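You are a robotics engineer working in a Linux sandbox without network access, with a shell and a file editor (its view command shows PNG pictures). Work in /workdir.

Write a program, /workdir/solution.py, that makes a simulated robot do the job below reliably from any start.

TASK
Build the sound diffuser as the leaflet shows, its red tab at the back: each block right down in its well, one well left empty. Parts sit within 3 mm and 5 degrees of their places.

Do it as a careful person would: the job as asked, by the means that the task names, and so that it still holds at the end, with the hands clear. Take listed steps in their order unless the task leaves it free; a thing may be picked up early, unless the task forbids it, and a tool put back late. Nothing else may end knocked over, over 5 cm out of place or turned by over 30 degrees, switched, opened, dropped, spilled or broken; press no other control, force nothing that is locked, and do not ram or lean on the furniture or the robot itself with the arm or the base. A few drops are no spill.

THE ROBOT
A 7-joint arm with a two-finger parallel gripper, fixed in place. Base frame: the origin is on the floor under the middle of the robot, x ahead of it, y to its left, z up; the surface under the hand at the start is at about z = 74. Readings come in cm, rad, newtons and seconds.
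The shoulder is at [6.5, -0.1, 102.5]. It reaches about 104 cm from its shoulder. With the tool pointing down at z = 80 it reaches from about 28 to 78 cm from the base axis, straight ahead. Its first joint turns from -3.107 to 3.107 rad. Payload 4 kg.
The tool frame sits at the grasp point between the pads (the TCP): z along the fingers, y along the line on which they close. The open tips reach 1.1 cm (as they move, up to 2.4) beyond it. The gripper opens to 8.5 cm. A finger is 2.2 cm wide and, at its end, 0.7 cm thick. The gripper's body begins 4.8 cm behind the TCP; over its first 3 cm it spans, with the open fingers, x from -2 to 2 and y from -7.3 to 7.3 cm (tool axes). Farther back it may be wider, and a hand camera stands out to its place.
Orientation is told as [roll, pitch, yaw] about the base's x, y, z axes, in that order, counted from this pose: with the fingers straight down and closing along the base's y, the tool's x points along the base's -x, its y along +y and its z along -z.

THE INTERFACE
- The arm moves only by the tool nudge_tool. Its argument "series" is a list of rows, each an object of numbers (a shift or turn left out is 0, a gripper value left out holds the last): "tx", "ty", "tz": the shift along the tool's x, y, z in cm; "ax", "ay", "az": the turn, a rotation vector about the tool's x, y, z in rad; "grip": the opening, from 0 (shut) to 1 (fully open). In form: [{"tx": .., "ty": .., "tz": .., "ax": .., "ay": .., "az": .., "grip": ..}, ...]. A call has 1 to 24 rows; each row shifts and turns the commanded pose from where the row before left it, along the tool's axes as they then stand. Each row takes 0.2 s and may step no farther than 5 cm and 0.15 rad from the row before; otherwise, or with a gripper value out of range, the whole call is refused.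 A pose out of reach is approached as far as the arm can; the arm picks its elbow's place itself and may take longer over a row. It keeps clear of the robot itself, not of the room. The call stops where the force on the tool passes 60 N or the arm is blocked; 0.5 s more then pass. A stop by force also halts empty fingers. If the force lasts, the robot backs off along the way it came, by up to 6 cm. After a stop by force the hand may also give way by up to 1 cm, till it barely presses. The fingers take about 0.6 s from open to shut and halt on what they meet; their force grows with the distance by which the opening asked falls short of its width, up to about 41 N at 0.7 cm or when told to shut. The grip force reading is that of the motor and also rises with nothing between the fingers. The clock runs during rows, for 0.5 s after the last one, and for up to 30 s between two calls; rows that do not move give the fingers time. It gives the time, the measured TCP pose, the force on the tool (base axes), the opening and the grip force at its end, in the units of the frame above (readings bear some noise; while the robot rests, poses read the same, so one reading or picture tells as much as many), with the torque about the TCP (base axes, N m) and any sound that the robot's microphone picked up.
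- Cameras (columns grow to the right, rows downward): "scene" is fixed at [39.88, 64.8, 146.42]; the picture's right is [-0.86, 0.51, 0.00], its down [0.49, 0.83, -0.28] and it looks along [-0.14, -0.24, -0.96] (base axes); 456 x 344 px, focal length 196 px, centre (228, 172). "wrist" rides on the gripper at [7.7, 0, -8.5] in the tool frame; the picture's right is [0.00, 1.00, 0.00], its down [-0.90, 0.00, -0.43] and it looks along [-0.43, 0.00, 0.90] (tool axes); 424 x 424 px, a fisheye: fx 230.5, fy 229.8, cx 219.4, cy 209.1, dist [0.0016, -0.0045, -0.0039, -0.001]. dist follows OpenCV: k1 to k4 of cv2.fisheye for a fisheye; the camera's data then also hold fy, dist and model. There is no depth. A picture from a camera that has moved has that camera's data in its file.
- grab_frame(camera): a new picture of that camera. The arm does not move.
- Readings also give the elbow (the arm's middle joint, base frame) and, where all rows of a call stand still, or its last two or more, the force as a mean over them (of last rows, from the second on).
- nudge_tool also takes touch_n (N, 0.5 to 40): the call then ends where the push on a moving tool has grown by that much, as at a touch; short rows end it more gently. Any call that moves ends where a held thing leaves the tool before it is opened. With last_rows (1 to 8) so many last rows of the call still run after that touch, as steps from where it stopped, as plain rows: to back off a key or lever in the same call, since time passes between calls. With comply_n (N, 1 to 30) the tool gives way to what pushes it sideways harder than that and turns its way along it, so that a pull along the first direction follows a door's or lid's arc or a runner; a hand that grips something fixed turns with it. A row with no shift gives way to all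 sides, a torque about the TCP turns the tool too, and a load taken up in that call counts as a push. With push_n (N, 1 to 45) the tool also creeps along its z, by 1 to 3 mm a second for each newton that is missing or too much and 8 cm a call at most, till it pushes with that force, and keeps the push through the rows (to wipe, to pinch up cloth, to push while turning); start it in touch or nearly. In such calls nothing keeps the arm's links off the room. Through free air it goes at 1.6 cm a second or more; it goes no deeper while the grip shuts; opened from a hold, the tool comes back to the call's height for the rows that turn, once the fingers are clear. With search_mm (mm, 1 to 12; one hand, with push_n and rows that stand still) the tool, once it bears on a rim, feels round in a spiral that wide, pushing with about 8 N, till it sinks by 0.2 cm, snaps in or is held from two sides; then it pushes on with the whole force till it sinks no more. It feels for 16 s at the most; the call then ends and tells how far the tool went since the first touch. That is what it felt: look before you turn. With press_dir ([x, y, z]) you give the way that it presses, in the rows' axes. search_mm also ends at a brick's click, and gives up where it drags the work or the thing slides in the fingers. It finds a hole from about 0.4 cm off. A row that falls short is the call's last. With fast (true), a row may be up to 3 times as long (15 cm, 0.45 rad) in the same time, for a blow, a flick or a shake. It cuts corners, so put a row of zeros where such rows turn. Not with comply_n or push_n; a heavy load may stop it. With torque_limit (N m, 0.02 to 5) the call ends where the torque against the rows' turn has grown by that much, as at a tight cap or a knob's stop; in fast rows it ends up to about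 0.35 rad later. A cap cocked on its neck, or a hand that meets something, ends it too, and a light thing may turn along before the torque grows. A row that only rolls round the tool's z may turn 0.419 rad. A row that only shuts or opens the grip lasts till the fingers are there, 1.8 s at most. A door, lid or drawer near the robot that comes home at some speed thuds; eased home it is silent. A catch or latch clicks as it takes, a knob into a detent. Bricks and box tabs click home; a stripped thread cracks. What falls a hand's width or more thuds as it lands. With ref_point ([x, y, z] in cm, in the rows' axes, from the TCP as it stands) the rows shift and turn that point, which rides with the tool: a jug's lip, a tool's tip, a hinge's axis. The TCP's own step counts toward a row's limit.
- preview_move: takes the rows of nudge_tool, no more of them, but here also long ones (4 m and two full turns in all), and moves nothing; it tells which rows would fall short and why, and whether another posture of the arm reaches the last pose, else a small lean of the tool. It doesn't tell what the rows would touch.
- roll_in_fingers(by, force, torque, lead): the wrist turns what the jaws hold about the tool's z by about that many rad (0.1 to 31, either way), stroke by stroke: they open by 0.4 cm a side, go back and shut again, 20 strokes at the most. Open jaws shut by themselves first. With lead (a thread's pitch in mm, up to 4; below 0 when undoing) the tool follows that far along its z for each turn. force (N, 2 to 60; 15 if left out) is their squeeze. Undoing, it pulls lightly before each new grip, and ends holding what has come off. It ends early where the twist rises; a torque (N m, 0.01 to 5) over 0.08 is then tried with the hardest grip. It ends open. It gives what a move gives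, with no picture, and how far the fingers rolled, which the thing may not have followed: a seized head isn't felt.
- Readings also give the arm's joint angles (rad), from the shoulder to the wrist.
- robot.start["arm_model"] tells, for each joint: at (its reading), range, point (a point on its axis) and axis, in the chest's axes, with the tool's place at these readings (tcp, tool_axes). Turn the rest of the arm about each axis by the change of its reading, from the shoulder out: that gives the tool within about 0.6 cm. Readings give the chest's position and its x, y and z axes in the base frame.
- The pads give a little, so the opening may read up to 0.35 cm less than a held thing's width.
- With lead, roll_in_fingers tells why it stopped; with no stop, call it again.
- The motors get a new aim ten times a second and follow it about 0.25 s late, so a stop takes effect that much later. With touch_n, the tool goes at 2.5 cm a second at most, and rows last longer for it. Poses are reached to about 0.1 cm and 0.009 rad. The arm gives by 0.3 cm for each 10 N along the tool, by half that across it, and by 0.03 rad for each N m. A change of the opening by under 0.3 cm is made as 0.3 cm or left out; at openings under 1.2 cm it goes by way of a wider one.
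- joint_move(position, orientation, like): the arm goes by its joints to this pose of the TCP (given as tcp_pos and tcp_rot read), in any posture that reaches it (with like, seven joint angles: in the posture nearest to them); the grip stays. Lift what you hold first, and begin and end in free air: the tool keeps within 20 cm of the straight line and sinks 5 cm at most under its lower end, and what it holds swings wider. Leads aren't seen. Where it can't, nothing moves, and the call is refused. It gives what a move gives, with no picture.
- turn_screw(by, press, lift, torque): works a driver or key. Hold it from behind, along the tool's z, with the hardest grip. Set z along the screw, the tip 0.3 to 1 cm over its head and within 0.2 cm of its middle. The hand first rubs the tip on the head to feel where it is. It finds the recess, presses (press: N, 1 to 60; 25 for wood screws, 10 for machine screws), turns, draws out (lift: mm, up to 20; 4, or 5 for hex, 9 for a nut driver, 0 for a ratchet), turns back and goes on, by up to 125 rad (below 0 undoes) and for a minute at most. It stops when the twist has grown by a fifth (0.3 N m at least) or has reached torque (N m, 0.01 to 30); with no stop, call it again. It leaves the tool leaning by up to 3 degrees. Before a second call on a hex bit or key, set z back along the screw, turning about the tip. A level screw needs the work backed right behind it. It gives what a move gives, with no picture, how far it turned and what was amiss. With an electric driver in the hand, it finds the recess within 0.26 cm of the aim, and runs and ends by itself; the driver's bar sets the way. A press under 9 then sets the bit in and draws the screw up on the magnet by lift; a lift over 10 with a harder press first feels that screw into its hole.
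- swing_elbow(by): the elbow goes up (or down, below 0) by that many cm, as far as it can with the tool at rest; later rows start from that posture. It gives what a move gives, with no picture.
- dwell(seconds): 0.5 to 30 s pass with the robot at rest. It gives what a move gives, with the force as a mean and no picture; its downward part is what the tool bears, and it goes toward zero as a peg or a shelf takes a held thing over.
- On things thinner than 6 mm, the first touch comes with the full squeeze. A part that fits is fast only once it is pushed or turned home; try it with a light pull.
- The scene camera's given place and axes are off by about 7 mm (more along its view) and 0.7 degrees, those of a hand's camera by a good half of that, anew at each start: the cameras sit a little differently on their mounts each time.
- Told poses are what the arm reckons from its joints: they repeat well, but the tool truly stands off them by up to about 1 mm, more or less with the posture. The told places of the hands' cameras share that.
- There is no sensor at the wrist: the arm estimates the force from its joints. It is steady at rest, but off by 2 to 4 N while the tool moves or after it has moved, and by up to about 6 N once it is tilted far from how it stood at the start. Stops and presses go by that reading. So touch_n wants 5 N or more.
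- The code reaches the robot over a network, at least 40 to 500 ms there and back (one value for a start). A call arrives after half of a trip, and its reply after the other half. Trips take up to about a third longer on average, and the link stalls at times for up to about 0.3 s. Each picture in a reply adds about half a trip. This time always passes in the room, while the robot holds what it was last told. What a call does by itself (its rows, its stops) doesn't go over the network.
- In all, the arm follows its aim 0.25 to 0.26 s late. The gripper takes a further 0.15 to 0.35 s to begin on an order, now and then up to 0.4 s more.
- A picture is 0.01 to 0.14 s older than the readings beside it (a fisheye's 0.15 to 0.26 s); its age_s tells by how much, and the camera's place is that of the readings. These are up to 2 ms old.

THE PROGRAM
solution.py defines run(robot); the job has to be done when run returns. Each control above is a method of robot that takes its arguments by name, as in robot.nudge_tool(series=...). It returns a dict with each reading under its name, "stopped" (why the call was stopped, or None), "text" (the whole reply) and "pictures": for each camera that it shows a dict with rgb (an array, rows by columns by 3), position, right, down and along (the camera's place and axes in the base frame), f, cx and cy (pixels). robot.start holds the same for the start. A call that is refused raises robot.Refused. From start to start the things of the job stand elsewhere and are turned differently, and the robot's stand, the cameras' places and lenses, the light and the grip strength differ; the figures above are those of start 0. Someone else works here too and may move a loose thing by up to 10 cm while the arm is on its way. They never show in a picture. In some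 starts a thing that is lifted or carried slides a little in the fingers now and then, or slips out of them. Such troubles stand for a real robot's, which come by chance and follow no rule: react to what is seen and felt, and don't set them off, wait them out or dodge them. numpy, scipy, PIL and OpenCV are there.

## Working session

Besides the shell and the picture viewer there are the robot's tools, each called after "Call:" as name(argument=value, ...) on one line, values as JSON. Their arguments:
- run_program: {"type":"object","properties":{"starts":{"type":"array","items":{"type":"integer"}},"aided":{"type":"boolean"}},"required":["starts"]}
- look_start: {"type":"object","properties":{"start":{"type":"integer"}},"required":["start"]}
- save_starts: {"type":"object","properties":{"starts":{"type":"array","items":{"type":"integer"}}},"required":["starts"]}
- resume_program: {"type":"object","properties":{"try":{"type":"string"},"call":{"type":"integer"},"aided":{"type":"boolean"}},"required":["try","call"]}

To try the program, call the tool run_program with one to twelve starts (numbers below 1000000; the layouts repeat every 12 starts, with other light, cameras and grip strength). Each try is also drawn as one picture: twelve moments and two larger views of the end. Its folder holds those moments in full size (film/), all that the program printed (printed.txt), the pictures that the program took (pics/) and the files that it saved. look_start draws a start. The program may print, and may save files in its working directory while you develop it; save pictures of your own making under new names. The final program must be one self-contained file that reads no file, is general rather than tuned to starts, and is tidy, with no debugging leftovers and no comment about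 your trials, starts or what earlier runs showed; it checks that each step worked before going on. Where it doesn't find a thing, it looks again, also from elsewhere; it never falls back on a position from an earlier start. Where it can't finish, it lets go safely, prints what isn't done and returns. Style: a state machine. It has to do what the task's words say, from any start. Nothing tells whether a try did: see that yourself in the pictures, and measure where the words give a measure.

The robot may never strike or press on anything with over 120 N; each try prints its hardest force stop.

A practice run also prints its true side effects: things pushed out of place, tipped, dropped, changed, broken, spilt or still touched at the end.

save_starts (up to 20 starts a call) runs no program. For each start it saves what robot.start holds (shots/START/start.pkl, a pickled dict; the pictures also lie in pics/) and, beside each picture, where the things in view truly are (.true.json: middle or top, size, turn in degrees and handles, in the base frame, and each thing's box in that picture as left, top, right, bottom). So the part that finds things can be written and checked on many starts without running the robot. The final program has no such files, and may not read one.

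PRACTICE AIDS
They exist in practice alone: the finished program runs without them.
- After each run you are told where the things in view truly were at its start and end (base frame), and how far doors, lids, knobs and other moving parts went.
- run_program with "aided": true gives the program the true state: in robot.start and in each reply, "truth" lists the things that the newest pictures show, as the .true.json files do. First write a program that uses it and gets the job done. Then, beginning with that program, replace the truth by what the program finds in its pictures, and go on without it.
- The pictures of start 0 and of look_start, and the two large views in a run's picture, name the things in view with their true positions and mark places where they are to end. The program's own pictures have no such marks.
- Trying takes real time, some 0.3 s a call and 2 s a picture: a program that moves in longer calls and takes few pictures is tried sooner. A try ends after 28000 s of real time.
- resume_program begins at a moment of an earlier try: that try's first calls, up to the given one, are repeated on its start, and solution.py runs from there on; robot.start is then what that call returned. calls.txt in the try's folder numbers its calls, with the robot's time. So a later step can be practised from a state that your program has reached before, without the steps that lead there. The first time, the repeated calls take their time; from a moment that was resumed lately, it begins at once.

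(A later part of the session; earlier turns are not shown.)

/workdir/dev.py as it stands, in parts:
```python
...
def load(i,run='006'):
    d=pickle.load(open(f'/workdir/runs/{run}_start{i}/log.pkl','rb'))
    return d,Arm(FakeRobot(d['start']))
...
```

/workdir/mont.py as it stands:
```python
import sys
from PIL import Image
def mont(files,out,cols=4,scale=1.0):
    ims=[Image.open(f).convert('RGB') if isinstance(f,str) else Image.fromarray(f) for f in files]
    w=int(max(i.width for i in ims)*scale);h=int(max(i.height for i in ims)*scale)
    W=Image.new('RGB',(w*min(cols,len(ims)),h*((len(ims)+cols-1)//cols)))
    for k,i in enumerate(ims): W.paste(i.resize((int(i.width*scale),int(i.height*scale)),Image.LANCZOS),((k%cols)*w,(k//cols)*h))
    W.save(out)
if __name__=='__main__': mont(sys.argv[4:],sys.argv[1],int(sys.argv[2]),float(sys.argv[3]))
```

```bash
cd /workdir && sed -n 1,420p src/h_job.py
```

```text
# ---------------------------------------------------------------- the job
SURVEY_HEIGHT = TABLE + 33                  # of the TCP, over everything on the bench
SEATED = 0.55                               # a block that bears this near its well's floor isn't on the rim
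LIMITS = {"choose": 70, "take_stock": 20, "carry": 70, "align": 200, "check": 4}    # how often a state may come up


class Stuck(Exception):
    """The job can't go on; the text says why."""


class Job:
    """The state machine: each state is a method that returns the next one."""

    def __init__(self, robot):
        self.robot, self.arm = robot, Arm(robot)
        self.error = np.zeros(6)            # the wrist camera's error on its mount
        self.frame = self.room = self.planner = None
        self.views = []                     # the newest pictures of the whole bench
        self.goals = []                     # the blocks as the leaflet has them seated
        self.blocks = []                    # the blocks that are known, less the held one
        self.guesses = []                   # blocks that may have fallen, to be looked at closely
        self.lost_at = {}                   # for each kind, where one that is missing was last known
        self.calm = False                   # whether the last stock-taking found everything as it was
        self.failed = []                    # the grips that didn't work
        self.plan = None
        self.taken = self.held = None       # the block in the tool's axes: as it was taken, and as it is now
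        self.seat = self.over = None        # the tool's poses with the held block set down, and above that
        self.tries = self.detours = 0       # the held block's tries at its goal, and its changes of goal

    # ---- looking
    def look(self):
        view = View(self.robot.grab_frame(camera="wrist")["pictures"]["wrist"])
        self.arm.pose = view.told @ self.arm.mount.inverse()
        view.pose = view.told.nudged(self.error)
        mask_hand(view, self.arm.mount.nudged(self.error), self.arm.width)
        if self.frame:
            view.frame, view.table = self.frame, table_colour(view, self.frame)
        return view

    def camera_over(self, x, y, z, lean=0.38):
        """The tool's pose that puts the wrist camera at this place in the frame's axes."""
        axes = tool_axes(self.frame.heading, lean)
        return self.arm.within_reach(Pose(self.frame.out([x, y, z]) - axes @ self.arm.mount.p, axes))

    def look_from(self, pose):
        if self.planner:
            self.fly(self.arm.within_reach(self.planner.cleared(pose, self.blocks)))
        else:
            self.arm.go(self.arm.within_reach(pose))
        return self.look()

    def survey(self):
        self.arm.rise(SURVEY_HEIGHT)
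        self.arm.grip(FULL_OPEN)
        self.arm.raise_elbow()
        side = np.sign(self.frame.into(self.arm.pose.p)[1]) or 1
        poses = [self.camera_over(x, side * way * y, 44) for x, way in ((-10, 1), (1, -1)) for y in (22, 11, 0, -11, -22)]
        self.views = []
        for pose in poses:
            self.arm.go(pose)
            self.views.append(self.look())

    def look_round(self, place):
        x, y, z = self.frame.into(place)
        return [self.look_from(self.camera_over(x + dx, y + dy, z + 23))
                for dx, dy in ((-9, -8), (-9, 8), (-2, 0), (4, 8), (4, -8))]

    def lookouts(self):
        """Pictures that may show the frame: the scene as it is, then both cameras' with the hand here and there."""
        yield View(self.robot.start["pictures"]["scene"])
        first = self.arm.bearing(self.arm.pose.p)
        for bearing in first + np.array([-0.6, -1.2, -1.8, 0.0, 0.6]):
            place = np.r_[self.arm.shoulder[:2], SURVEY_HEIGHT + 10] + 48 * unit(bearing)
            self.arm.go(Pose(place, tool_axes(bearing, 0.4)))
            yield View(self.robot.grab_frame(camera="scene")["pictures"]["scene"])
            yield self.look()

    def aim(self):
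        """Measures in one picture how far the held block has slid and where its well is, and so the tool's seat."""
        view, tool = self.look(), self.arm.pose
        found = find_held(view, tool, self.taken.at(tool @ self.taken.pose), -UP, np.arange(0.0, 2.4, 0.04))
        self.held = found.at(tool.inverse() @ found.pose)
        frame, _, count = fit_frame([view], self.frame, self.error, (4, 2), [found, *self.blocks], roam=0.1)
        if not (self.plan.goal.well and count > 8 and frame.near(self.frame, 0.35, 0.03)):
            frame = self.frame
        self.seat = frame @ self.frame.inverse() @ self.plan.goal.pose @ self.held.pose.inverse()

    # ---- what is known
    def others(self, block):
        return [other for other in self.blocks if other is not block]

    def open_goals(self):
        filled = {block.well for block in self.blocks}
        return [goal for goal in self.goals if goal.well not in filled]

    def missing(self):
        return list((Counter(goal.kind for goal in self.goals) - Counter(block.kind for block in self.blocks)).elements())

    def enter(self, block):
        """Notes a block, as seated if it is down in a well that is meant for it."""
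        for goal in self.open_goals():
            if goal.kind == block.kind and block.upright and np.linalg.norm(goal.pose.p - block.pose.p) < 0.5:
                block = goal
        self.blocks.append(block)

    def has_moved(self, view, block):
        """Whether the picture clearly shows that the block isn't where it was."""
        if scored([view], block, self.others(block)).shown < 20 or block.score > 0.55:
            return False
        found = fit_block([view], block, self.others(block), (4, 2))
        return found.score < 0.4 or np.linalg.norm(found.pose.p - block.pose.p) > 0.7

    def is_stray(self, block):
        """Whether an unseated block is on the frame or leans on something."""
        return not block.well and not block.flat_on(self.room.table)

    def holding(self):
        return self.held is not None and abs(self.arm.width - self.plan.width) < 0.3

    def above_seat(self):
        return self.arm.pose.p[2] - self.seat.p[2]

    # ---- moving
    def fly(self, goal):
        legs = self.planner.flight(self.arm.pose, goal, self.blocks)
        return self.arm.follow([pose for leg in legs for pose in paced(leg, 4.0)] + [goal])

    def let_go(self):
        """Lowers what is held till it bears on something, opens the fingers and draws them back."""
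        if self.holding():
            self.arm.sink(self.held.at(self.arm.pose @ self.held.pose).bottom - self.room.table + 1.0, 0.3)
            self.arm.grip(self.plan.width + LET_GO)
        self.held = None
        self.arm.rise(SURVEY_HEIGHT)

    # ---- planning
    def bench_goals(self, block, least_move=0.0, lying=False):
        """Free places on the bench for the block, with their extra costs."""
        others, goals = self.others(block), []
        for rank, spot in enumerate(self.room.spots(block, others, least_move)):
            for heading in self.arm.bearing(spot) + np.arange(4 if lying else 2) * np.pi / 4:
                goal = block.at(Pose(spot, turn(UP * heading) @ (LYING if lying else np.eye(3))))
                if self.room.gaps(skin(goal.resting(self.room.table + 1.5).corners, 1.0), others).min() > 0.8:
                    goals.append((4.0 + 0.4 * rank, goal.resting(self.room.table)))
        return goals

    def lying_goals(self, block):
        """Places to lay the block where there is room to stand it up afterwards."""
        upright, others = self.bench_goals(block), self.others(block)
        return list(islice(((extra, goal) for extra, goal in self.bench_goals(block, 3.0, lying=True)
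                            if any(self.planner.plans([(goal, upright)], others, effort=20))), 4))

    def errands(self, kind):
        """Lists of errands, the most pressing first: strays off the frame, then this kind's blocks into their wells."""
        wells = lambda block: [(0.0, goal) for goal in self.open_goals() if goal.kind == block.kind == kind]
        strays = [block for block in self.blocks if self.is_stray(block)]
        due = [block for block in self.blocks if block.kind == kind and not block.well and block not in strays]
        for group in (strays, due):
            yield [(block, wells(block)) for block in group if block.upright and block not in strays]
            yield [(block, wells(block) + self.bench_goals(block, 4.0 * block.upright)) for block in group]
            yield [(block, self.lying_goals(block)) for block in group if not block.upright]
            for seated in (False, True):
                near = [other for other in self.blocks if bool(other.well) == seated and other not in group
                        and any(block.distance(other.pose.p) < (4.5 if seated else 9) for block in group)]
                yield [(other, self.bench_goals(other, 9.0)) for other in near if not seated or group is strays]

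    def can_do(self, plan):
        """Whether the grip hasn't failed before and the arm can make the plan's whole course."""
        if any(plan.grip.near(grip, 0.6, 0.2) for grip in self.failed):
            return False
        hover = self.planner.hover(plan.grip, self.blocks)
        lifted, over = (self.arm.within_reach(pose.shifted(UP * 8), 0.4) for pose in (plan.grip, plan.there))
        across = self.planner.flight(self.arm.pose, hover, self.blocks)[1]
        return self.arm.can_follow([*across[::4], across[-1], hover, plan.grip, *self.arm.line(lifted, over, 8), plan.there])

    # ---- states: getting ready
    def find_frame(self):
        self.arm.rise(SURVEY_HEIGHT)
        for view in self.lookouts():
            self.frame, match = spot_frame(view)
            if match > 0.5 and np.linalg.norm(self.frame.p - self.arm.shoulder) < 90:
                view = self.look_from(self.camera_over(1, 0, 44))
                self.frame, match = spot_frame(view)
                if match > 0.55:
                    self.frame, _, count = fit_frame([view], self.frame, self.error, (6, 3))
                    if count > 30:
                        return self.calibrate
            self.frame = None
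        raise Stuck("the frame wasn't found")

    def calibrate(self):
        """Measures the frame and the wrist camera's mount together, then the blocks and what else is on the bench."""
        self.survey()
        self.frame, self.error, _ = fit_frame(self.views, self.frame, self.error, (5, 3), give=0.5)
        self.arm.go(self.arm.within_reach(Pose(self.frame.out([-4, 0, 30]), tool_axes(self.frame.heading, 0.25))))
        close = [self.look_from(Pose(self.frame.out([x, 0, z]), tool_axes(self.frame.heading + swivel, lean)))
                 for swivel, lean, x, z in ((0, 0.6, -1, 16), (0, 0.0, -1, 16), (1.4, 0.1, -2, 17), (0, 0.3, -1, 14),
                                            (-1.4, 0.1, -2, 17))]
        self.arm.rise(SURVEY_HEIGHT)
        self.frame, self.error, count = fit_frame(self.views + close, self.frame, self.error, (8, 3, 2), give=0.5)
        if count < 25:
            raise Stuck("the frame couldn't be measured")
        self.blocks = [block for block in spot_blocks(self.views, self.frame) if block.upright]
        self.room = Room(self.frame, relief(self.views, self.frame, self.blocks), bench_outline(self.views, self.frame))
        self.planner = Planner(self.arm, self.room)
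        return self.read_leaflet

    def read_leaflet(self):
        closer = (self.look_from(self.camera_over(x, y, z, 0.55))
                  for x, z in ((8, 36), (0, 40)) for y in (0, -14, 14, -7, 7))
        readings = []
        for view in chain(self.views, closer):
            design = read_design(view, self.frame)
            if design and design in readings:
                self.goals = [Block(kind, self.frame @ flat_pose((1.5 - row) * PITCH, (1.5 - col) * PITCH,
                                                                 FLOOR + HEIGHTS[kind] / 2, 0), (row, col))
                              for (row, col), kind in design.items()]
                return self.take_stock if self.missing() else self.choose
            readings.append(design)
        raise Stuck("the leaflet couldn't be read")

    # ---- states: finding the blocks again
    def take_stock(self):
        self.survey()
        before, seated = self.blocks, [block for block in self.blocks if block.well]
        again = [refit(self.views, block, self.others(block), self.room.table) for block in before if not block.well]
        self.blocks = seated + best_apart(self.views, again, seated)
        self.guesses = again
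        if self.missing():
            for block in spot_blocks(self.views, self.frame, self.blocks):
                block = refit(self.views, block, self.blocks, self.room.table)
                (self.blocks if block.upright and block.kind in self.missing() else self.guesses).append(block)
        if not self.missing():
            self.blocks = [block for block in self.blocks if not block.well
                           or scored(self.views, block, self.others(block)).score > 0.45 or block.shown < 60]
        gone = [old for old in before if not any(np.linalg.norm(old.pose.p - new.pose.p) < 0.5 for new in self.blocks)]
        self.lost_at.update({block.kind: block.pose.p for block in gone})
        self.calm = not gone and len(before) == len(self.blocks)
        return self.hunt if self.missing() else self.choose

    def hunt(self):
        """Looks closely, at one likely place after another, for each block that is missing."""
        for kind in self.missing():
            search = lambda views, place: search_pose(views, kind, place, self.blocks, self.room.table)
            worth = lambda views: lambda block: merit(views, block, self.blocks, self.room)
            places = [*colour_spots(self.views, kind, self.blocks, self.room, 6), *filter(np.any, [self.lost_at.get(kind)])]
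            guesses = [search(self.views, place) for place in places]
            guesses += [refit(self.views, block, self.blocks, self.room.table)
                        for block in self.guesses + self.open_goals() if block.kind == kind]
            places = [block.pose.p for block in sorted(guesses, key=worth(self.views), reverse=True)]
            visited = []
            for place in [*places[:1], *filter(np.any, [self.lost_at.get(kind)]), *places[1:]]:
                if len(visited) == 5 or any(np.linalg.norm(place - other) < 5 for other in visited):
                    continue
                visited.append(place)
                close = self.look_round(place)
                near = lambda point: np.linalg.norm(point - place) < 9
                found = [refit(close, block, self.blocks, self.room.table) for block in guesses if near(block.pose.p)]
                found += [search(close, spot) for spot in [place, *filter(near, colour_spots(close, kind, self.blocks, self.room))]]
                best = max(found, key=worth(close))
                if worth(close)(best) > 0.5:
                    self.enter(best)
                    break
        self.arm.rise(SURVEY_HEIGHT)
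        return self.choose

    # ---- states: one block's way
    def choose(self):
        loose = {block.kind for block in self.blocks if not block.well}
        for kind in HEIGHTS:
            if kind in loose and any(goal.kind == kind for goal in self.open_goals()):
                for errands in self.errands(kind):
                    self.plan = next(filter(self.can_do, islice(self.planner.plans(errands, self.blocks), 60)), None)
                    if self.plan:
                        return self.approach
        return self.check

    def approach(self):
        plan, calm, self.calm = self.plan, self.calm, False
        self.arm.grip(plan.opening)
        if not self.fly(self.planner.hover(plan.grip, self.blocks)):
            return self.give_up_grip
        view = self.look()
        found = refit([view], plan.block, self.others(plan.block), self.room.table, (6, 3, 2))
        if found.score < 0.45 and found.shown >= 15 or np.linalg.norm(found.pose.p - plan.block.pose.p) > 1.0:
            return self.give_up_grip if calm else self.take_stock
        if not calm and any(self.has_moved(view, block) for block in self.others(plan.block)):
            return self.take_stock
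        if found.score >= 0.45:
            alike = found.pose.near(plan.block.pose, 0.4, 0.2)
            self.plan = plan._replace(grip=found.pose @ plan.block.pose.inverse() @ plan.grip)
            plan.block.pose = found.pose
            if not alike:
                return self.choose
        return self.grasp

    def grasp(self):
        plan = self.plan
        if self.arm.go(way_in(plan.grip), 1.0, touch_n=10):
            self.arm.go(plan.grip, 0.4, touch_n=10)
        if self.arm.pose.near(plan.grip, 0.45, 0.06):
            self.arm.grip(0.0)
            self.held = plan.block.at(self.arm.pose.inverse() @ plan.block.pose).clamped()
            if self.holding():
                view, tool = self.look(), self.arm.pose
                found = find_held(view, tool, self.held.at(tool @ self.held.pose), np.cross(tool.R[:, 1], UP),
                                  np.arange(-0.4, 0.41, 0.02))
                self.taken = self.held = found.at(tool.inverse() @ found.pose)
                self.seat = plan.goal.pose @ self.held.pose.inverse()
                self.blocks.remove(plan.block)
                self.tries = self.detours = 0
                return self.carry
            self.held = None
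            self.arm.grip(plan.opening)
        if self.arm.pose.p[2] < way_in(plan.grip).p[2]:
            self.arm.go(way_in(plan.grip), 0.6)
        return self.give_up_grip

    def give_up_grip(self):
        self.failed.append(self.plan.grip)
        return self.take_stock

    def carry(self):
        legs = self.planner.haul(self.arm.pose, self.seat, self.held, self.plan.width, self.blocks)
        arrived = self.arm.follow([pose for leg in legs for pose in paced(leg, 2.0)])
        self.over = self.arm.pose
        return self.align if arrived else self.put_aside

    def align(self):
        if not self.holding():
            return self.lose
        self.aim()
        rim = RIM - FLOOR if self.plan.goal.well else 0.0
        height = max(self.above_seat(), rim + 0.8)
        if not self.arm.go(self.seat.shifted(UP * height), 1.0):
            return self.put_aside
        if height > rim + CLEAR + 1.5:
            return self.align if self.arm.sink(height - rim - CLEAR, 0.3) else self.seat_block
        self.arm.sink(self.above_seat() + 1.0, 0.2)
        return self.seat_block

    def seat_block(self):
        """With the block bearing on something: sees that it is right down, or has it tried again."""
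        well = self.plan.goal.well
        if self.holding() and well and self.arm.pose.out(self.taken.pose.p)[2] > self.plan.goal.pose.p[2] + 0.3:
            self.arm.sink(2.0, 0.1, 12)
            self.aim()
            if self.holding() and self.above_seat() > 0.35:
                self.arm.feel_in()
                self.aim()
        if not self.holding():
            return self.lose
        if self.above_seat() < (SEATED if well else 1.5):
            return self.release
        self.tries += 1
        self.arm.rise(self.over.p[2])
        return self.align if self.tries < 3 else self.put_aside

    def release(self):
        goal = self.plan.goal
        self.arm.grip(self.plan.width + LET_GO)
        self.blocks.append(goal)
        self.held = None
        self.arm.go(self.arm.pose.shifted(UP * 3.5), 1.0)
        view = self.look_from(self.camera_over(-9, 0, 38))
        self.arm.raise_elbow()
        return self.take_stock if self.detours or any(self.has_moved(view, block) for block in self.blocks) else self.choose

    def put_aside(self):
        """Sets a block that can't go where it should on a free spot, to be taken afresh."""
        if not self.holding():
            return self.lose
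        self.detours += 1
        block = self.held.at(self.arm.pose @ self.held.pose)
        plan = self.plan._replace(cost=0.0, block=block, grip=self.arm.pose)
        goals = self.bench_goals(block) + self.bench_goals(block, lying=True)
        plan = min(self.planner.places(plan, goals, self.blocks), key=COST, default=None)
        if plan is None or self.detours > 2:
            return self.lose
        self.plan, self.seat, self.tries = plan, plan.there, 0
        return self.carry

    def lose(self):
        """The block has left the hand, or has to: it is looked for below where it was."""
        place = self.arm.pose.out(self.held.pose.p)
        self.lost_at[self.held.kind] = np.r_[place[:2], self.room.table + 3.5]
        self.let_go()
        return self.take_stock

    # ---- states: the end
    def check(self):
        """Looks the whole over; anything amiss goes back into the work."""
        self.survey()
        amiss = [block for block in self.blocks
                 if block.well and scored(self.views, block, self.others(block)).score < 0.45 and block.shown >= 60]
        if amiss or self.open_goals():
            self.failed = []
            return self.take_stock
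        return None

    def wind_up(self):
        """Leaves the hand empty and clear, and tells what is left undone."""
        self.let_go()
        if not self.goals:
            print("Not done: no block is placed.")
        for goal in self.open_goals():
            print(f"Not done: the {goal.kind} block of row {goal.well[0] + 1} from the tab, well {goal.well[1] + 1} from the left.")


def run(robot):
    job = Job(robot)
    state, visits = job.find_frame, Counter()
    try:
        while state:
            visits[state.__name__] += 1
            if visits[state.__name__] > LIMITS.get(state.__name__, 200):
                raise Stuck("too many attempts")
            state = state()
```

```bash
cd /workdir && sed -n 420,430p src/h_job.py; cat src/e_blocks.py; cat src/x_debug.py; cat build.sh
```

```text
            state = state()
    except (Stuck, robot.Refused) as trouble:
        print("Stopped:", trouble)
    job.wind_up()


# ---------------------------------------------------------------- the blocks
# Colours against the bench's, as brightness, red over green and green over blue: lit, shaded, and their spread.
LOOKS = {"cream": np.array([(0.22, 0.0, 0.06), (-0.7, 0.13, 0.26), (0.1, 0.035, 0.04)]),
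         "orange": np.array([(-0.04, 0.15, 0.55), (-0.93, 0.28, 0.82), (0.2, 0.05, 0.15)]),
         "teal": np.array([(-0.1, -0.61, -0.21), (-0.98, -0.51, -0.07), (0.2, 0.11, 0.07)]),
         "brown": np.array([(-0.7, 0.12, -0.09), (-1.45, 0.21, 0.1), (0.2, 0.05, 0.06)]),
         "bench": np.array([(0.05, 0.0, -0.01), (-0.5, 0.04, 0.02), (0.08, 0.025, 0.04)])}
FRAME_HALF = np.array([HALF, HALF, RIM - 0.2])
BEVEL = 0.04                                # edges show this much inside the block's measures


class Block:
    """A block: its pose is its middle, with z along its length; well is where it is seated, if it is."""

    def __init__(self, kind, pose, well=None):
        self.kind, self.pose, self.well = kind, pose, well
        self.half = np.array([SIDE, SIDE, HEIGHTS[kind]]) / 2
        self.score, self.shown = 0.0, 0     # how well its edges matched, and how many points of them were in view

    def at(self, pose):
        return Block(self.kind, pose)

    @property
    def upright(self):
        return abs(self.pose.R[2, 2]) > 0.99

    @property
    def top(self):
        return self.pose.p[2] + abs(self.pose.R[2]) @ self.half

    @property
    def bottom(self):
        return 2 * self.pose.p[2] - self.top

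    def flat_on(self, height):
        """Whether it stands or lies at about this height on one of its faces."""
        return abs(self.pose.R[2]).max() > 0.997 and abs(self.bottom - height) < 0.4

    def squared(self, axis):
        """The block turned the least that makes one of its faces square to this axis (0, 1, 2 for x, y, z)."""
        nearest = self.pose.R[:, np.argmax(abs(self.pose.R[axis]))]
        swing = Rotation.align_vectors([np.eye(3)[axis] * np.sign(nearest[axis])], [nearest])[0].as_matrix()
        return self.at(Pose(self.pose.p, swing @ self.pose.R))

    def resting(self, height):
        """The block as it would rest at this height on the face that looks most nearly down."""
        level = self.squared(2)
        return self.at(level.pose.shifted(UP * (height - level.bottom)))

    def clamped(self):
        """The block, given in the tool's axes, as the pads square and centre it."""
        return self.at(Pose(self.pose.p * [1, 0, 1], self.squared(1).pose.R))

    def ways(self):
        """The block, and if it is nearly a cube, its like with the short side along each other axis."""
        count = 3 if np.ptp(self.half) < 0.3 else 1
        return [self.at(Pose(self.pose.p, np.roll(self.pose.R, k, 1))) for k in range(count)]

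    @property
    def corners(self):
        return self.pose.out(slab(1, [(1, 1), (1, -1), (-1, -1), (-1, 1)]) * self.half)

    def distance(self, points):
        """From the points to the block's surface, below zero inside it."""
        return box_distance(abs(self.pose.into(points)) - self.half)

    def overlaps(self, other, depth=0.4):
        inner = np.array(np.meshgrid(*[np.linspace(-h, h, 5) for h in self.half])).reshape(3, -1).T
        return other.distance(self.pose.out(inner)).min() < -depth

    def edges(self, eye, spacing=0.7):
        """Points (own axes) on the edges that face the eye, their directions, and which edge each is on."""
        local = self.pose.into(eye)
        facing = lambda axis, sign: (sign * local[axis] - self.half[axis]) / np.linalg.norm(local)
        points, directions, names = [], [], []
        for axis in range(3):
            i, j = (axis + 1) % 3, (axis + 2) % 3
            run = np.linspace(-1, 1, int(2 * self.half[axis] / spacing)) * (self.half[axis] - 0.5)
            for si, sj in ((1, 1), (1, -1), (-1, 1), (-1, -1)):
                if max(facing(i, si), facing(j, sj)) > 0.12:
                    line = np.zeros((len(run), 3))
                    line[:, axis], line[:, i], line[:, j] = run, si * (self.half[i] - BEVEL), sj * (self.half[j] - BEVEL)
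                    points.append(line)
                    directions.append(np.tile(np.eye(3)[axis], (len(run), 1)))
                    names.append(np.full(len(run), 4 * axis + 2 * (si > 0) + (sj > 0)))
        return np.vstack(points), np.vstack(directions), np.concatenate(names)

    def top_face(self):
        """A few points on the face that looks up."""
        axis = np.argmax(abs(self.pose.R[2]))
        spots = np.array([(a, b, np.sign(self.pose.R[2, axis])) for a in (-0.6, 0, 0.6) for b in (-0.6, 0, 0.6)])
        return self.pose.out(np.roll(spots, axis + 1, 1) * self.half)


SCORE = attrgetter("score")


def behind_box(pose, half, eye, points):
    """Whether a box is in the line of sight to each point."""
    start = pose.into(eye)
    rays = pose.into(points) - start
    rays[abs(rays) < 1e-9] = 1e-9
    a, b = (-half - start) / rays, (half - start) / rays
    enter, leave = np.minimum(a, b).max(-1), np.maximum(a, b).min(-1)
    return (enter < leave) & (enter < 1) & (leave > 0)


def hidden_by(blocks, eye, points, margin=0.15):
    hidden = np.zeros(len(points), bool)
    for block in blocks:
        hidden |= behind_box(block.pose, block.half + margin, eye, points)
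    return hidden


def find_edges(view, block, reach, others=()):
    """Where the block's edges show: points (own axes), pixels, normals, and the misses of all that should."""
    local, directions, _ = block.edges(view.pose.p)
    points = block.pose.out(local)
    offsets = np.arange(-reach - 1.5, reach + 1.51, 0.5)
    pixels, normals, colours, seen = profiles(view, points, directions @ block.pose.R.T, offsets)
    seen &= ~hidden_by(others, view.pose.p, points) & ~behind_box(view.frame, FRAME_HALF, view.pose.p, points)
    shown = 255 * colours ** (1 / GAMMA)
    offsets = offsets[1:-1]
    change, contrast = (np.linalg.norm(c[:, 2:] - c[:, :-2], axis=2) for c in (colours, shown))
    rough, strength = peaks(contrast * np.exp(-0.5 * (offsets / reach) ** 2), offsets)
    shift, _ = peaks(np.where(abs(offsets - rough[:, None]) < 1.6, change, 0.0), offsets)
    found = seen & (strength > 2.5 + 0.03 * shown.mean((1, 2))) & (abs(shift - rough) < 1.0)
    misses = np.where(found, abs(shift), np.inf)[seen]
    return local[found], (pixels + shift[:, None] * normals)[found], normals[found], misses


def on_level(pose, numbers):
    """The pose shifted along the table and turned about the vertical."""
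    return Pose(pose.p + [numbers[0], numbers[1], 0.0], turn(UP * numbers[2]) @ pose.R)


def fit_block(views, block, others=(), reaches=(3, 2), move=on_level, freedom=(1.0, 1.0, 0.3)):
    """The block where its edges match the pictures best; its score is the share of them that do."""
    for reach in reaches:
        found = [find_edges(view, block, reach, others)[:3] for view in views]

        def misses(numbers):
            pose = move(block.pose, numbers)
            return np.concatenate([((view.project(pose.out(local)) - pixels) * normals).sum(1)
                                   for view, (local, pixels, normals) in zip(views, found)])

        still = np.zeros(len(freedom))
        block = block.at(move(block.pose, solve(misses, still, still, freedom, 0.25 * reach)))
    return scored(views, block, others)


def anyhow(pose, numbers):
    return pose.nudged(numbers)


def refit(views, block, others, table, reaches=(3, 2)):
    """The block measured anew: freely if several pictures show it off the bench, else along the level."""
    if len(views) > 1 and not block.flat_on(table):
        fits = [fit_block(views, way, others, (*reaches, 2), anyhow, [1] * 3 + [0.3] * 3) for way in block.ways()]
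        block = max(fits, key=SCORE)
        if not block.flat_on(table):
            return block
    ways = [way.resting(table) for way in block.ways()] if block.flat_on(table) else [block]
    fits = [fit_block(views, way, others, reaches) for way in ways]
    return max(fits, key=lambda fit: fit.score + 0.05 * (fit is fits[0]))


def find_held(view, tool, block, way, shifts):
    """The held block, shifted along a way between the pads to where the edges across the pads show best."""
    across = np.argmax(abs(tool.R[:, 1] @ block.pose.R))
    local, directions, names = block.edges(view.pose.p, 0.35)
    local, names = local[directions[:, across] > 0], names[directions[:, across] > 0]
    points = block.pose.out(local) + shifts[:, None, None] * way
    _, _, colours, seen = profiles(view, points.reshape(-1, 3), tool.R[:, 1], np.array([-1.2, 1.2]))
    steps = (np.diff(np.log(colours + 0.004), axis=1)[:, 0] * seen[:, None]).reshape(*points.shape)
    strengths = [np.linalg.norm(steps[:, names == name].mean(1), axis=1) for name in np.unique(names)]
    scores = np.mean(np.sqrt(strengths), 0) * (1 - 0.12 * abs(shifts))
    found = block.at(block.pose.shifted(way * shifts[scores.argmax()]))
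    return found if scored([view], found).score > scored([view], block).score - 0.05 else block


def scored(views, block, others=()):
    misses = np.concatenate([find_edges(view, block, 2, others)[3] for view in views])
    block.shown = len(misses)
    block.score = np.exp(-0.5 * (misses / 0.9) ** 2).sum() / max(len(misses), 15)
    return block


def table_colour(view, frame):
    """The bench's usual colour round the frame in this picture."""
    points = frame.out(level_grid((-26, -26), (13, 26), 0.7, 0.0))
    colours, seen = view.unwarp(points)
    colours = colours[seen & (abs(frame.into(points)[..., :2]).max(-1) > HALF + 2)]
    tint = chroma(colours)
    wood = (tint[:, 0] > 0.03) & (tint[:, 1] > 0.08) & (tint.sum(1) < 0.7) & (colours[:, 1] > np.median(colours[:, 1]) - 0.4)
    return np.median(colours[wood] if wood.sum() > 20 else colours, 0) if len(colours) else np.full(3, 5.0)


def has_colour(views, block, others=()):
    """Whether the block's top face shows its kind's colour nearly all over."""
    points, looks = block.top_face(), []
    for view in views:
        colours, seen = view.unwarp(points)
        look = tone(colours - view.table)
        look[~seen | hidden_by(others, view.pose.p, points)] = np.nan
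        looks.append(look)
    looks = np.array(looks)
    looks = np.nanmedian(looks[:, ~np.isnan(looks[..., 0]).all(0)], 0)
    misses = np.linalg.norm((looks - LOOKS[block.kind][0]) / [0.45, 0.13, 0.18], axis=1)
    return len(misses) >= 3 and np.mean(misses < 1.3) > 0.75


def edge_directions(colours, seen, faint):
    """The edges' direction (as twice its angle) and certainty in an image, and where that could be told."""
    gx, gy = cv2.Sobel(colours, -1, 1, 0, scale=1 / 8), cv2.Sobel(colours, -1, 0, 1, scale=1 / 8)
    xx, yy, xy = (gx * gx).sum(2), (gy * gy).sum(2), (gx * gy).sum(2)
    seen = cv2.erode(seen.astype(np.uint8), None).astype(np.float32)
    return np.dstack([xx - yy, 2 * xy]) * (seen / (xx + yy + faint ** 2))[..., None], seen


def edge_field(views, points):
    """The edges on a level grid, averaged over the pictures."""
    fields, seen = zip(*[edge_directions(*view.unwarp(points), 0.05) for view in views])
    return sum(fields) / np.maximum(sum(seen), min(2, len(views)))[..., None]


def rectangles(field, step, length, least=0.25):
    """Likely rectangles, a block wide and this long, in an edge field: (score, column, row, angle)."""
    best, angles = np.zeros(field.shape[:2], np.float32), np.zeros(field.shape[:2], np.float32)
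    pad = int((length + SIDE) / 2 / step) + 1
    for angle in np.radians(np.arange(0, 90 if length == SIDE else 180, 6)):
        across = np.pad(field @ np.float32([np.cos(2 * angle), np.sin(2 * angle)]), pad)
        a, b = unit(angle)[:2] / step, unit(angle + np.pi / 2)[:2] / step
        sides = []
        for middle, run, sign in ((a * length, b * SIDE, 1), (-a * length, b * SIDE, 1),
                                  (b * SIDE, a * length, -1), (-b * SIDE, a * length, -1)):
            spots = np.round(middle / 2 + np.outer(np.linspace(-0.38, 0.38, 6), run)).astype(int) + pad
            sides.append(sum(across[r:r + len(best), c:c + best.shape[1]] for c, r in spots) * np.float32(sign / 6))
        score = (np.minimum.reduce(sides) + sum(sides) / 4) / 2
        angles[score > best] = angle
        best = np.maximum(best, score)
    rows, cols = np.nonzero((best > least) & (best == cv2.dilate(best, np.ones((9, 9), np.uint8))))
    return list(zip(best[rows, cols], cols, rows, angles[rows, cols]))


LYING = turn([0, np.pi / 2, 0])


def spot_blocks(views, frame, known=(), step=0.2):
    """The blocks that stand or lie flat on the bench, other than the known ones."""
    guesses = []
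    for level in sorted({SIDE, *HEIGHTS.values()}):
        grid = frame.out(level_grid(*BENCH_AREA, step, level))
        field = edge_field(views, grid)
        for kind, height in HEIGHTS.items():
            if level in (height, SIDE):
                axes, length = (np.eye(3), SIDE) if level == height else (LYING, height)
                for score, col, row, angle in rectangles(field, step, length):
                    x, y, z = grid[row, col]
                    block = Block(kind, Pose([x, y, z - level / 2], frame.R @ turn(UP * angle) @ axes))
                    if has_colour(views, block, known):
                        guesses.append((score, block))
    fitted = [fit_block(views, block, known) for _, block in sorted(guesses, key=lambda g: -g[0])[:60]]
    return best_apart(views, fitted, known)


def best_apart(views, guesses, known):
    """The well matching guesses that take no other's room, the best first."""
    blocks = []
    for guess in sorted(guesses, key=lambda b: -b.score):
        others = [*known, *blocks]
        if guess.score > 0.45 and not any(guess.overlaps(other) for other in others):
            if scored(views, guess, others).score > 0.62:
                blocks.append(guess)
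    return blocks


import pickle, time as _t, traceback
_L=open('dbg.txt','w'); _PICS=[]; _J=[None]
_DROP={2:.9,5:.75,8:1.0,11:.85,14:.95,17:.7,20:1.0,23:.9,26:.8}   # carry number -> rows before the fingers open (practice only)
np.set_printoptions(suppress=True,precision=2,linewidth=200)
def dbg(*a): print(*a,file=_L,flush=True)
def _bl(b): return None if b is None else (b.kind,b.pose.p,b.pose.R,b.well)
class _Spy:
    def __init__(s,r): s._r=r; s.start=r.start; s.Refused=r.Refused; s.n=0; s.truth=None; s.t0=_t.time()
    def __getattr__(s,name):
        f=getattr(s._r,name)
        def call(**k):
            s.n+=1
            if s.n>2500 or _t.time()-s.t0>4000: raise RuntimeError('cap')
            o=f(**k); j=_J[0]
            if name=='grab_frame':
                s.truth=o.get('truth')
                _PICS.append(dict(call=s.n,pic=o['pictures'][k['camera']],truth=s.truth,width=j.arm.width,state=j._state,held=_bl(j.held),
                    blocks=[_bl(b) for b in j.blocks],frame=None if j.frame is None else (j.frame.p,j.frame.R),error=j.error,goal=_bl(j.plan and j.plan.goal)))
            elif name=='preview_move':
                if 'short' in o['text']: dbg(f"    #{s.n} preview",o['text'][:170])
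            elif 'tcp_pos' in o and (j._state not in('calibrate','take_stock','hunt','check','find_frame','read_leaflet') or o['stopped']):
                extra=[l[:140] for l in o['text'].split('\n') if l.split(':')[0] not in ('time_s','tcp_pos','tcp_rot','contact_force','ft_torque','gripper_width','gripper_force','joint angles','elbow','chest position','chest axes',"joints allow a turn about the tool's z of",'mean force') and not l.startswith('stopped')]
                dbg(f"    #{s.n} {name[:5]} n={len(k.get('series',[]))} t={o['time_s']} p={o['tcp_pos']} F={o['contact_force']} w={o['gripper_width']}",str(o['stopped'] or '').replace('the force on the tool changed by as much as was asked','TOUCH').split(';')[0][:90],*extra)
            return o
        return call
def _near_truth(p):
    T=[t for t in _J[0].robot.truth or [] if t['name']=='diffuser block']
    if not T: return ''
    t=min(T,key=lambda t:np.linalg.norm(np.array(t['centre'])-p))
    return f"truth-est {np.array(t['centre'])-p} tilt {t['tilt']}"
def _tilt(b): return round(float(np.degrees(np.arccos(min(1,abs(b.pose.R[2,2]))))),1)
def _d(b): return f"{b.kind} {_J[0].frame.into(b.pose.p)} tilt {_tilt(b)} s {b.score:.2f}/{b.shown}"
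_rf=refit
def refit(views,block,*a,**k):
    o=_rf(views,block,*a,**k)
    if len(views)==1: dbg(f"   refit#{_J[0].robot.n} {_d(o)} moved {o.pose.p-block.pose.p}",_near_truth(o.pose.p))
    return o
_fh=find_held
def find_held(view,tool,block,*a):
    o=_fh(view,tool,block,*a); dbg(f"   held#{_J[0].robot.n} s {o.score:.2f}/{o.shown} moved {(o.pose.p-block.pose.p)@tool.R}",_near_truth(o.pose.p)); return o
_ff=fit_frame
def fit_frame(view,frame,*a,**k):
    o=_ff(view,frame,*a,**k); dbg(f"   frame {o[0].p-frame.p} {np.degrees(o[0].heading-frame.heading):.2f} n={o[2]:.0f}"); return o
_me=merit
def merit(views,block,known,room):
    o=_me(views,block,known,room); dbg(f"     merit[{len(views)}] {o:.2f} {_d(block)} col {colour_share(views,block,known):.2f}",_near_truth(block.pose.p)) if o>.3 else 0; return o
_hm=Job.has_moved
def _h(s,view,b):
    o=_hm(s,view,b)
    if o: dbg('   ALARM',_d(b),b.well,_near_truth(b.pose.p))
    return o
Job.has_moved=_h
_init=Job.__init__
def _i(s,r): _init(s,r); _J[0]=s; s._state=''; s._carries=0
Job.__init__=_i
def _wrap(name):
    f=getattr(Job,name)
    def g(s):
        s._state=name; dbg(f"{name} #{s.robot.n} cpu {_t.process_time():.0f} real {_t.time()-s.robot.t0:.0f}")
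        if name=='carry':
            s._carries+=1
            if s._carries in _DROP:
                legs=s.planner.haul(s.arm.pose,s.seat,s.held,s.plan.width,s.blocks); P=[p for leg in legs for p in paced(leg,2.0)]
                k=max(3,int(len(P)*_DROP[s._carries])); s.arm.follow(P[:k]); a=np.random.default_rng(s._carries+int(s.arm.pose.p[0]*100)).normal(0,.25,3)
                s.arm.go(s.arm.pose.shifted(UP*1.5).nudged(np.r_[0,0,0,a])); s.arm.grip(6.0); dbg('   TEST DROP'); return s.put_aside
        o=f(s)
        if name=='choose' and s.plan: p=s.plan; dbg('   plan %.1f'%p.cost,_d(p.block),'->',p.goal.well or _d(p.goal),'leans',np.degrees([heading_and_lean(q.R)[1] for q in(p.grip,p.there)]).round(),'swivel',np.round([s.arm.swivel(q) for q in(p.grip,p.there)],1),'open %.1f'%p.opening)
        if name=='calibrate': dbg('   ',(s.error*100).round(1),s.frame.p); pickle.dump((s.room.heights,s.room.inland),open('room.pkl','wb'))
        if name in('calibrate','take_stock','hunt','check'): dbg('   ',' '.join(f"{b.kind[0]}{'*' if b.well else '' if b.upright else '~'}{b.score:.2f}" for b in s.blocks),'missing',s.missing(),'calm',s.calm)
        if name=='seat_block': dbg('    above seat',s.arm.pose.p-s.seat.p)
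        return o
    g.__name__=name
    setattr(Job,name,g)
for _n in 'find_frame calibrate read_leaflet take_stock hunt choose approach grasp give_up_grip carry align seat_block release put_aside lose check wind_up'.split(): _wrap(_n)
_run=run
def run(robot):
    try: _run(_Spy(robot))
    except Exception: dbg(traceback.format_exc()); raise
    finally: pickle.dump(dict(start=robot.start,pics=_PICS),open('log.pkl','wb'))
#!/bin/sh
cd /workdir; cat src/[a-w]_*.py > solution.py; [ "$1" = dbg ] && cat src/x_debug.py >> solution.py; python3 -m py_compile solution.py
```

```bash
cd /workdir && cat dev.py t22.py ev.py summ.py; ls runs
```

```text
import sys,pickle,time,glob,os
from PIL import Image
from mont import mont
for f in sorted(glob.glob('/workdir/src/[a-w]_*.py')): exec(compile(open(f).read(),f,'exec'))
class FakeRobot:
    def __init__(s,start): s.start=start
def load(i,run='006'):
    d=pickle.load(open(f'/workdir/runs/{run}_start{i}/log.pkl','rb'))
    return d,Arm(FakeRobot(d['start']))
def draw(view,segs,scale=2,img=None,col=(0,255,0),gain=1):
    if img is None: img=cv2.resize(np.clip(view.rgb*float(gain),0,255).astype(np.uint8),None,fx=scale,fy=scale,interpolation=cv2.INTER_CUBIC)
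    for a,b in segs:
        P=np.linspace(a,b,8); uv=(view.project(P)+.5)*scale-.5
        cv2.polylines(img,[(uv*16).round().astype(np.int32)],False,col,1,cv2.LINE_AA,4)
    return img
def hull_segs(c):
    n=len(c)//2
    return [(c[i+k*n],c[(i+1)%n+k*n]) for k in(0,1) for i in range(n)]+[(c[i],c[i+n]) for i in range(n)]
import json
def truth(i):
    T=json.load(open(f'/workdir/shots/{i}/pics/000_scene.true.json'))['things']
    return [(min(HEIGHTS,key=lambda k:abs(HEIGHTS[k]-t['size'][2])),flat_pose(*t['centre'],np.radians(t['yaw']))) for t in T if t['name']=='diffuser block']
def views(i):
    C=pickle.load(open('/workdir/calib.pkl','rb'))[i]
    d,a=load(i); V=[View(x['pic']) for x in d['views']]
    for v in V: mask_hand(v,a.mount,8.53); v.pose=v.told.nudged(C[:6]); v.frame=flat_pose(*C[6:10])
    return V,flat_pose(*C[6:10]),a
def box_segs(b,eye=None):
    S=[]
    for ax in range(3):
        i,j=(ax+1)%3,(ax+2)%3
        for si in(1,-1):
            for sj in(1,-1):
                if eye is not None:
                    l=b.pose.into(eye)
                    if si*l[i]<b.half[i] and sj*l[j]<b.half[j]: continue
                p=np.zeros((2,3)); p[:,ax]=[-1,1]; p[:,i]=si; p[:,j]=sj
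                S.append(b.pose.out(p*b.half))
    return S
def show_edges(v,B,scale=4,reach=2,**k):
    im=draw(v,[s for b in B for s in box_segs(b,v.pose.p)],scale)
    for b in B:
        for u in find_edges(v,b,reach,[o for o in B if o is not b],**k)[1]: cv2.circle(im,(((u+.5)*scale-.5)*16).round().astype(int).tolist(),20,(255,0,255),-1,cv2.LINE_AA,4)
    return im
def runlog(run):
    d=pickle.load(open(f'/workdir/runs/{run}/log.pkl','rb')); a=Arm(FakeRobot(d['start']))
    return d,a
def pview(p,a):
    v=View(p['pic']); v.pose=v.told.nudged(p['error']); mask_hand(v,a.mount.nudged(p['error']),p['width'])
    if p['frame']: v.frame=Pose(*p['frame']); v.table=table_colour(v,v.frame)
    v.tool=v.told@a.mount.inverse()
    return v
def tblocks(p):
    out=[]
    for t in p['truth'] or []:
        if t['name']=='diffuser block':
            k=min(HEIGHTS,key=lambda k:abs(HEIGHTS[k]-t['size'][2]))
            out.append((Block(k,flat_pose(*t['centre'],np.radians(t['yaw']))),t))
    return out

def B(t): return None if t is None else Block(t[0],Pose(t[1],t[2]),t[3])
def room_of(run,F):
    h,inl=pickle.load(open(f'/workdir/runs/{run}/room.pkl','rb')); i,j=np.nonzero(h>0)
    r=Room(F,np.c_[i*.5-60,j*.5-60,h[i,j]],FRAME_CORNERS); r.inland=inl; return r
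from dev import *
PAT=[r.split() for r in ("teal cream brown orange","orange brown - teal","brown cream teal cream","cream teal orange brown")]
ims=[]
for i in map(int,sys.argv[1:]):
    V,F,a=views(i); P,B=pickle.load(open(f'v/cloud{i}.pkl','rb')); B=[Block(k,Pose(p,R)) for k,p,R in B]
    for v in V: v.table=table_colour(v,F)
    O=bench_outline(V[:10],F)
    t0=time.time(); room=Room(F,P,O); pl=Planner(a,room); out=[]; th=0
    S=5; im=np.dstack([np.clip(room.skyline(B)*16,0,255)]*3).astype(np.uint8); im[room.inland==0,2]=90; im=cv2.resize(im,None,fx=2.5,fy=2.5,interpolation=0)
    for kind in HEIGHTS:
        goals=[Block(kind,F@flat_pose((1.5-r)*PITCH,(1.5-c)*PITCH,FLOOR+HEIGHTS[kind]/2,0),(r,c)) for r in range(4) for c in range(4) if PAT[r][c]==kind]
        while goals:
            p=next(pl.plans([(b,[(0,g) for g in goals]) for b in B if b.kind==kind and not b.well],B),None)
            if p is None: out.append(kind+' FAIL'); break
            B.remove(p.block); goals=[g for g in goals if g.well!=p.goal.well]
            t1=time.time(); up,ac=pl.haul(p.grip,p.there,p.block.at(p.grip.inverse()@p.block.pose),p.width,B); th+=time.time()-t1
            L=F.into([q.p for q in ac]); cv2.polylines(im,[np.int32((L[:,1::-1]+60)*S)],False,dict(cream=(255,255,150),orange=(255,140,0),teal=(0,255,255),brown=(200,0,0))[kind])
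            dep=p.block.top-p.grip.out([0,0,2.29])[2]
            out.append(f"{kind[0]} l{np.degrees(heading_and_lean(p.grip.R)[1]):.0f} d{dep:.1f} g{room.hand_gap(p.grip,p.opening,3.8,B):.1f}/{room.hand_gap(p.there,4.9,3.8,B):.1f} h{max(q.p[2] for q in ac)-p.grip.p[2]:.0f}")
            B.append(p.goal)
    print(i,'edge %.1f'%(-np.interp(0,[0],[room.to_edge(F.out([-15,0,0]))+15])),'|'.join(out),round(time.time()-t0),round(th)); ims.append(im[125:425,90:510])
mont(ims,'v/a.png',3,1)
import sys,re
L=open(f'/workdir/runs/{sys.argv[1]}/dbg.txt').read().split('\n'); lo,hi=(map(int,sys.argv[2:4]) if len(sys.argv)>2 else (0,9999))
n=0;prev=0;best=None;out=[]
for l in L:
    m=re.match(r'\s*(\w*) ?#(\d+)',l)
    if m: n=int(m[2])
    if not lo<=n<=hi: continue
    if 'preview' in l: prev+=1; continue
    if 'merit' in l:
        if 'merit[5]' in l and (best is None or l.split()[1]>best.split()[1]): best=l
        continue
    if 'missing' in l:
        if best: out.append('  '+best.strip().replace('truth-est','te')); best=None
        out.append(f"  #{n} "+l[l.index('missing'):]); continue
    if l.startswith('   plan'):
        if float(l.split()[1])>5.5 or prev or 'tilt 0.0' not in l[:60]: out.append(f"#{n} "+re.sub(r' s \S+|open.*','',l.strip())+(f' prev{prev}' if prev else ''))
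        prev=0; continue
    if re.match(r'give_up|check|wind|Trace',l) or 'ALARM' in l or 'left the tool' in l or 'DROP' in l: out.append(l.strip()[:110] if 'left the' not in l else f'#{n} SLIP')
print(re.sub(r' +',' ','\n'.join(out)))
import sys,re,glob,pickle,numpy as np,collections
PAT=[r.split() for r in ("teal cream brown orange","orange brown - teal","brown cream teal cream","cream teal orange brown")]
H={"cream":3.4,"orange":5.8,"teal":8.2,"brown":10.6}
def endcheck(run):
    d=pickle.load(open(run+'/log.pkl','rb')); P=d['pics']; T={}
    for p in P[-10:]:
        for t in p['truth'] or []:
            if t['name']=='diffuser block': T[tuple(np.round(np.array(t['centre'])/2))]=t
    if not T: return 'no truth'
    p,R=P[-1]['frame']; ok=set(); bad=[]
    for t in T.values():
        l=(np.array(t['centre'])-p)@R; r,c=np.round(1.5-l[:2]/4.34).astype(int); k=min(H,key=lambda k:abs(H[k]-t['size'][2]))
        if 0<=r<4 and 0<=c<4 and PAT[r][c]==k and abs(t['centre'][2]-74.9-H[k]/2)<.15 and min(t['tilt'],180-t['tilt'])<3: ok.add((r,c))
        else: bad.append((k,l.round(1).tolist(),t['tilt']))
    return f"{len(ok)}/15 {bad or ''}"
for run in sorted(sum((glob.glob(f'/workdir/runs/{a}*') for a in sys.argv[1:]),[])):
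    L=open(run+'/dbg.txt').read(); C=collections.Counter(re.findall(r'^(\w+) #',L,re.M))
    last=re.findall(r'cpu (\d+) real (\d+)',L)[-1]
    print(run.split('/')[-1],endcheck(run),{k:v for k,v in C.items() if k in('take_stock','hunt','lose','put_aside','give_up_grip','carry','check')},'retries',C['seat_block']-C['release'],'search',L.count('first touch')+L.count('felt'),'alarm',L.count('ALARM'),'prev',L.count('preview'),'cpu/real',*last,'TB' if 'Traceback' in L else '',open(run+'/printed.txt').read()[:200])
002_start1
003_start2
004_start2
005_start3
006_start0
006_start1
006_start10
006_start11
006_start2
006_start3
006_start4
006_start5
006_start6
006_start7
006_start8
006_start9
007_start2
008_start0
008_start1
008_start3
008_start4
008_start5
008_start6
009_start1
010_start1
011_start1
012_start5
013_start1
014_start4
014_start6
015_start0
015_start11
015_start7
015_start9
```

```bash
cd /workdir && python3 -c "
import pickle,numpy as np
d=pickle.load(open('runs/015_start0/log.pkl','rb'))
s=d['start']
for k,v in s['arm_model'].items(): print(k,v)
print([k for k in s]); print(s['joint angles'],s['tcp_pos'],s['chest position'])
"; grep -h preview runs/015_start*/dbg.txt | sed 's/^ *#[0-9]* //' | sed 's/[0-9.]* cm/X cm/g; s/[0-9.]* rad/X rad/g' | sort | uniq -c | sort -rn | head -30
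```

```text
at [1.40464, 0.35133, 0.02531, 1.32121, -0.00855, 1.46922, 1.76156]
range [[-3.05433, 3.05433], [-2.19911, 2.19911], [-3.05433, 3.05433], [0.03491, 2.53073], [-3.05433, 3.05433], [-2.04204, 2.04204], [-3.05433, 3.05433]]
point [[6.0, 0.0, -12.84], [6.53, -0.09, 0.0], [8.36, 6.95, 19.75], [8.93, 14.21, 39.5], [12.24, 34.69, 37.38], [14.22, 45.04, 36.3], [14.2, 45.04, 19.56]]
axis [[0.0, 0.0, 1.0], [-0.9862, 0.1655, 0.0], [-0.057, -0.3395, -0.9389], [-0.982, 0.1887, -0.0087], [-0.1886, -0.9768, 0.1015], [-0.9819, 0.1896, -0.0002], [-0.0001, 0.0002, 1.0]]
slides [False, False, False, False, False, False, False]
tcp [14.2, 45.04, 5.35]
tool_axes [[-1.0, 0.0001, -0.0001], [0.0001, 1.0, -0.0002], [0.0001, -0.0002, -1.0]]
['stopped', 'text', 'time_s', 'tcp_pos', 'tcp_rot', 'contact_force', 'ft_torque', 'gripper_width', 'gripper_force', 'joint angles', 'elbow', 'chest position', 'chest axes', 'truth', 'pictures', 'arm_model']
[1.405, 0.351, 0.024, 1.321, -0.009, 1.47, 1.761] [14.2, 45.04, 107.83] [0.01, 0.0, 102.51]
    105 preview would fall short: row 4, 5, 6, 7, 8, 9, 10, 11 (row 4: joint 6, 7 at its end (1 is at the shoulder); short by X cm and X rad; another posture of the arm reaches the
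     64 preview would fall short: row 4, 5, 6, 7, 8, 9, 10, 11, 12, 13 (row 4: joint 6, 7 at its end (1 is at the shoulder); short by X cm and X rad; another posture of the arm rea
     46 preview would fall short: row 5, 6, 7 (row 5: joint 6 at its end (1 is at the shoulder); short by X cm and X rad; another posture of the arm reaches the last pose)
     44 preview would fall short: row 4, 5, 6, 7, 8, 9, 10, 11, 12 (row 4: joint 6, 7 at its end (1 is at the shoulder); short by X cm and X rad; another posture of the arm reaches
     44 preview would fall short: row 4, 5, 6, 7, 8, 9, 10 (row 4: joint 6, 7 at its end (1 is at the shoulder); short by X cm and X rad; another posture of the arm reaches the las
     33 preview would fall short: row 15, 16, 17 (row 15: joint 6, 7 at its end (1 is at the shoulder); short by X cm and X rad; another posture of the arm reaches the last pose)
     24 preview would fall short: row 14, 15, 16, 17 (row 14: joint 6, 7 at its end (1 is at the shoulder); short by X cm and X rad; another posture of the arm reaches the last pos
     20 preview would fall short: row 4, 5, 6, 7, 8, 9, 10, 11, 12, 13, 14, 15, 16, 17 (row 4: joint 6, 7 at its end (1 is at the shoulder); short by X cm and X rad; another postur
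     17 preview would fall short: row 2, 3, 4, 5, 6, 7, 8, 9, 10, 11 (row 2: joint 7 at its end (1 is at the shoulder); short by X cm and X rad; another posture of the arm reaches 
     16 preview would fall short: row 5, 6, 7, 8, 9, 10 (row 5: joint 7 at its end (1 is at the shoulder); short by X cm and X rad; another posture of the arm reaches the last pose
     15 preview would fall short: row 5, 6, 7, 15 (row 5: joint 6 at its end (1 is at the shoulder); short by X cm and X rad; another posture of the arm reaches the last pose)
     14 preview would fall short: row 6, 7 (row 6: joint 6 at its end (1 is at the shoulder); short by X cm and X rad; another posture of the arm reaches the last pose)
     14 preview would fall short: row 16, 17 (row 16: the arm would meet the robot's body; short by X cm and X rad; another posture of the arm reaches the last pose)
     13 preview would fall short: row 4, 5, 6, 7, 8, 9, 10, 11, 12, 13, 14, 15, 16 (row 4: joint 6, 7 at its end (1 is at the shoulder); short by X cm and X rad; another posture of
     12 preview would fall short: row 6, 7, 15 (row 6: joint 6 at its end (1 is at the shoulder); short by X cm and X rad; another posture of the arm reaches the last pose)
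     12 preview would fall short: row 3, 4, 5, 6, 7, 8, 9, 10, 11, 12, 13 (row 3: joint 6, 7 at its end (1 is at the shoulder); short by X cm and X rad; another posture of the arm 
     12 preview would fall short: row 2, 3, 4, 5, 6, 7, 8, 9, 10, 11, 12, 13, 14, 15 (row 2: joint 7 at its end (1 is at the shoulder); short by X cm and X rad; another posture of 
     10 preview would fall short: row 5, 6, 7, 8, 9, 10 (row 5: joint 7 at its end (1 is at the shoulder); short by X cm and X rad; another posture of the arm reaches the last pose)
      8 preview would fall short: row 7, 8, 9, 10 (row 7: joint 4 at its end (1 is at the shoulder); short by X cm and X rad; another posture of the arm reaches the last pose)
      8 preview would fall short: row 2, 3, 4, 5, 6, 7, 8, 9, 10, 11, 12 (row 2: joint 7 at its end (1 is at the shoulder); short by X cm and X rad; another posture of the arm reac
      8 preview would fall short: row 15, 16, 17 (row 15: the arm would meet the robot's body; short by X cm and X rad; another posture of the arm reaches the last pose)
      7 preview would fall short: row 5, 6, 7, 8, 9, 10, 11, 12, 13, 14, 15, 16, 17 (row 5: joint 7 at its end (1 is at the shoulder); short by X cm and X rad; another posture of t
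      7 preview would fall short: row 5, 6, 7, 16, 17 (row 5: joint 6 at its end (1 is at the shoulder); short by X cm and X rad; no clear posture reaches the last pose from here; 
      6 preview would fall short: row 5, 6, 7, 8, 9, 10, 11, 12 (row 5: joint 6, 7 at its end (1 is at the shoulder); short by X cm and X rad; another posture of the arm reaches th
      6 preview would fall short: row 4, 5, 6, 7, 8, 9, 10, 11, 12, 16, 17 (row 4: joint 6, 7 at its end (1 is at the shoulder); short by X cm and X rad; no clear posture reaches t
      6 preview would fall short: row 3, 4, 5, 6, 7, 8, 9, 10, 11, 12, 13, 14, 15, 16, 17 (row 3: joint 6, 7 at its end (1 is at the shoulder); short by X cm and X rad; another pos
      6 preview would fall short: row 3, 4, 5, 6, 7, 8, 9, 10, 11, 12 (row 3: joint 6, 7 at its end (1 is at the shoulder); short by X cm and X rad; another posture of the arm reac
      6 preview would fall short: row 14, 15, 16, 17 (row 14: joint 7 at its end (1 is at the shoulder); short by X cm and X rad; another posture of the arm reaches the last pose)
      5 preview would fall short: row 5, 6, 7, 8, 9, 10, 11 (row 5: joint 7 at its end (1 is at the shoulder); short by X cm and X rad; another posture of the arm reaches the last 
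      5 preview would fall short: row 4, 5, 6, 7, 8, 9, 10, 17 (row 4: joint 6, 7 at its end (1 is at the shoulder); short by X cm and X rad; no clear posture reaches the last pose
```

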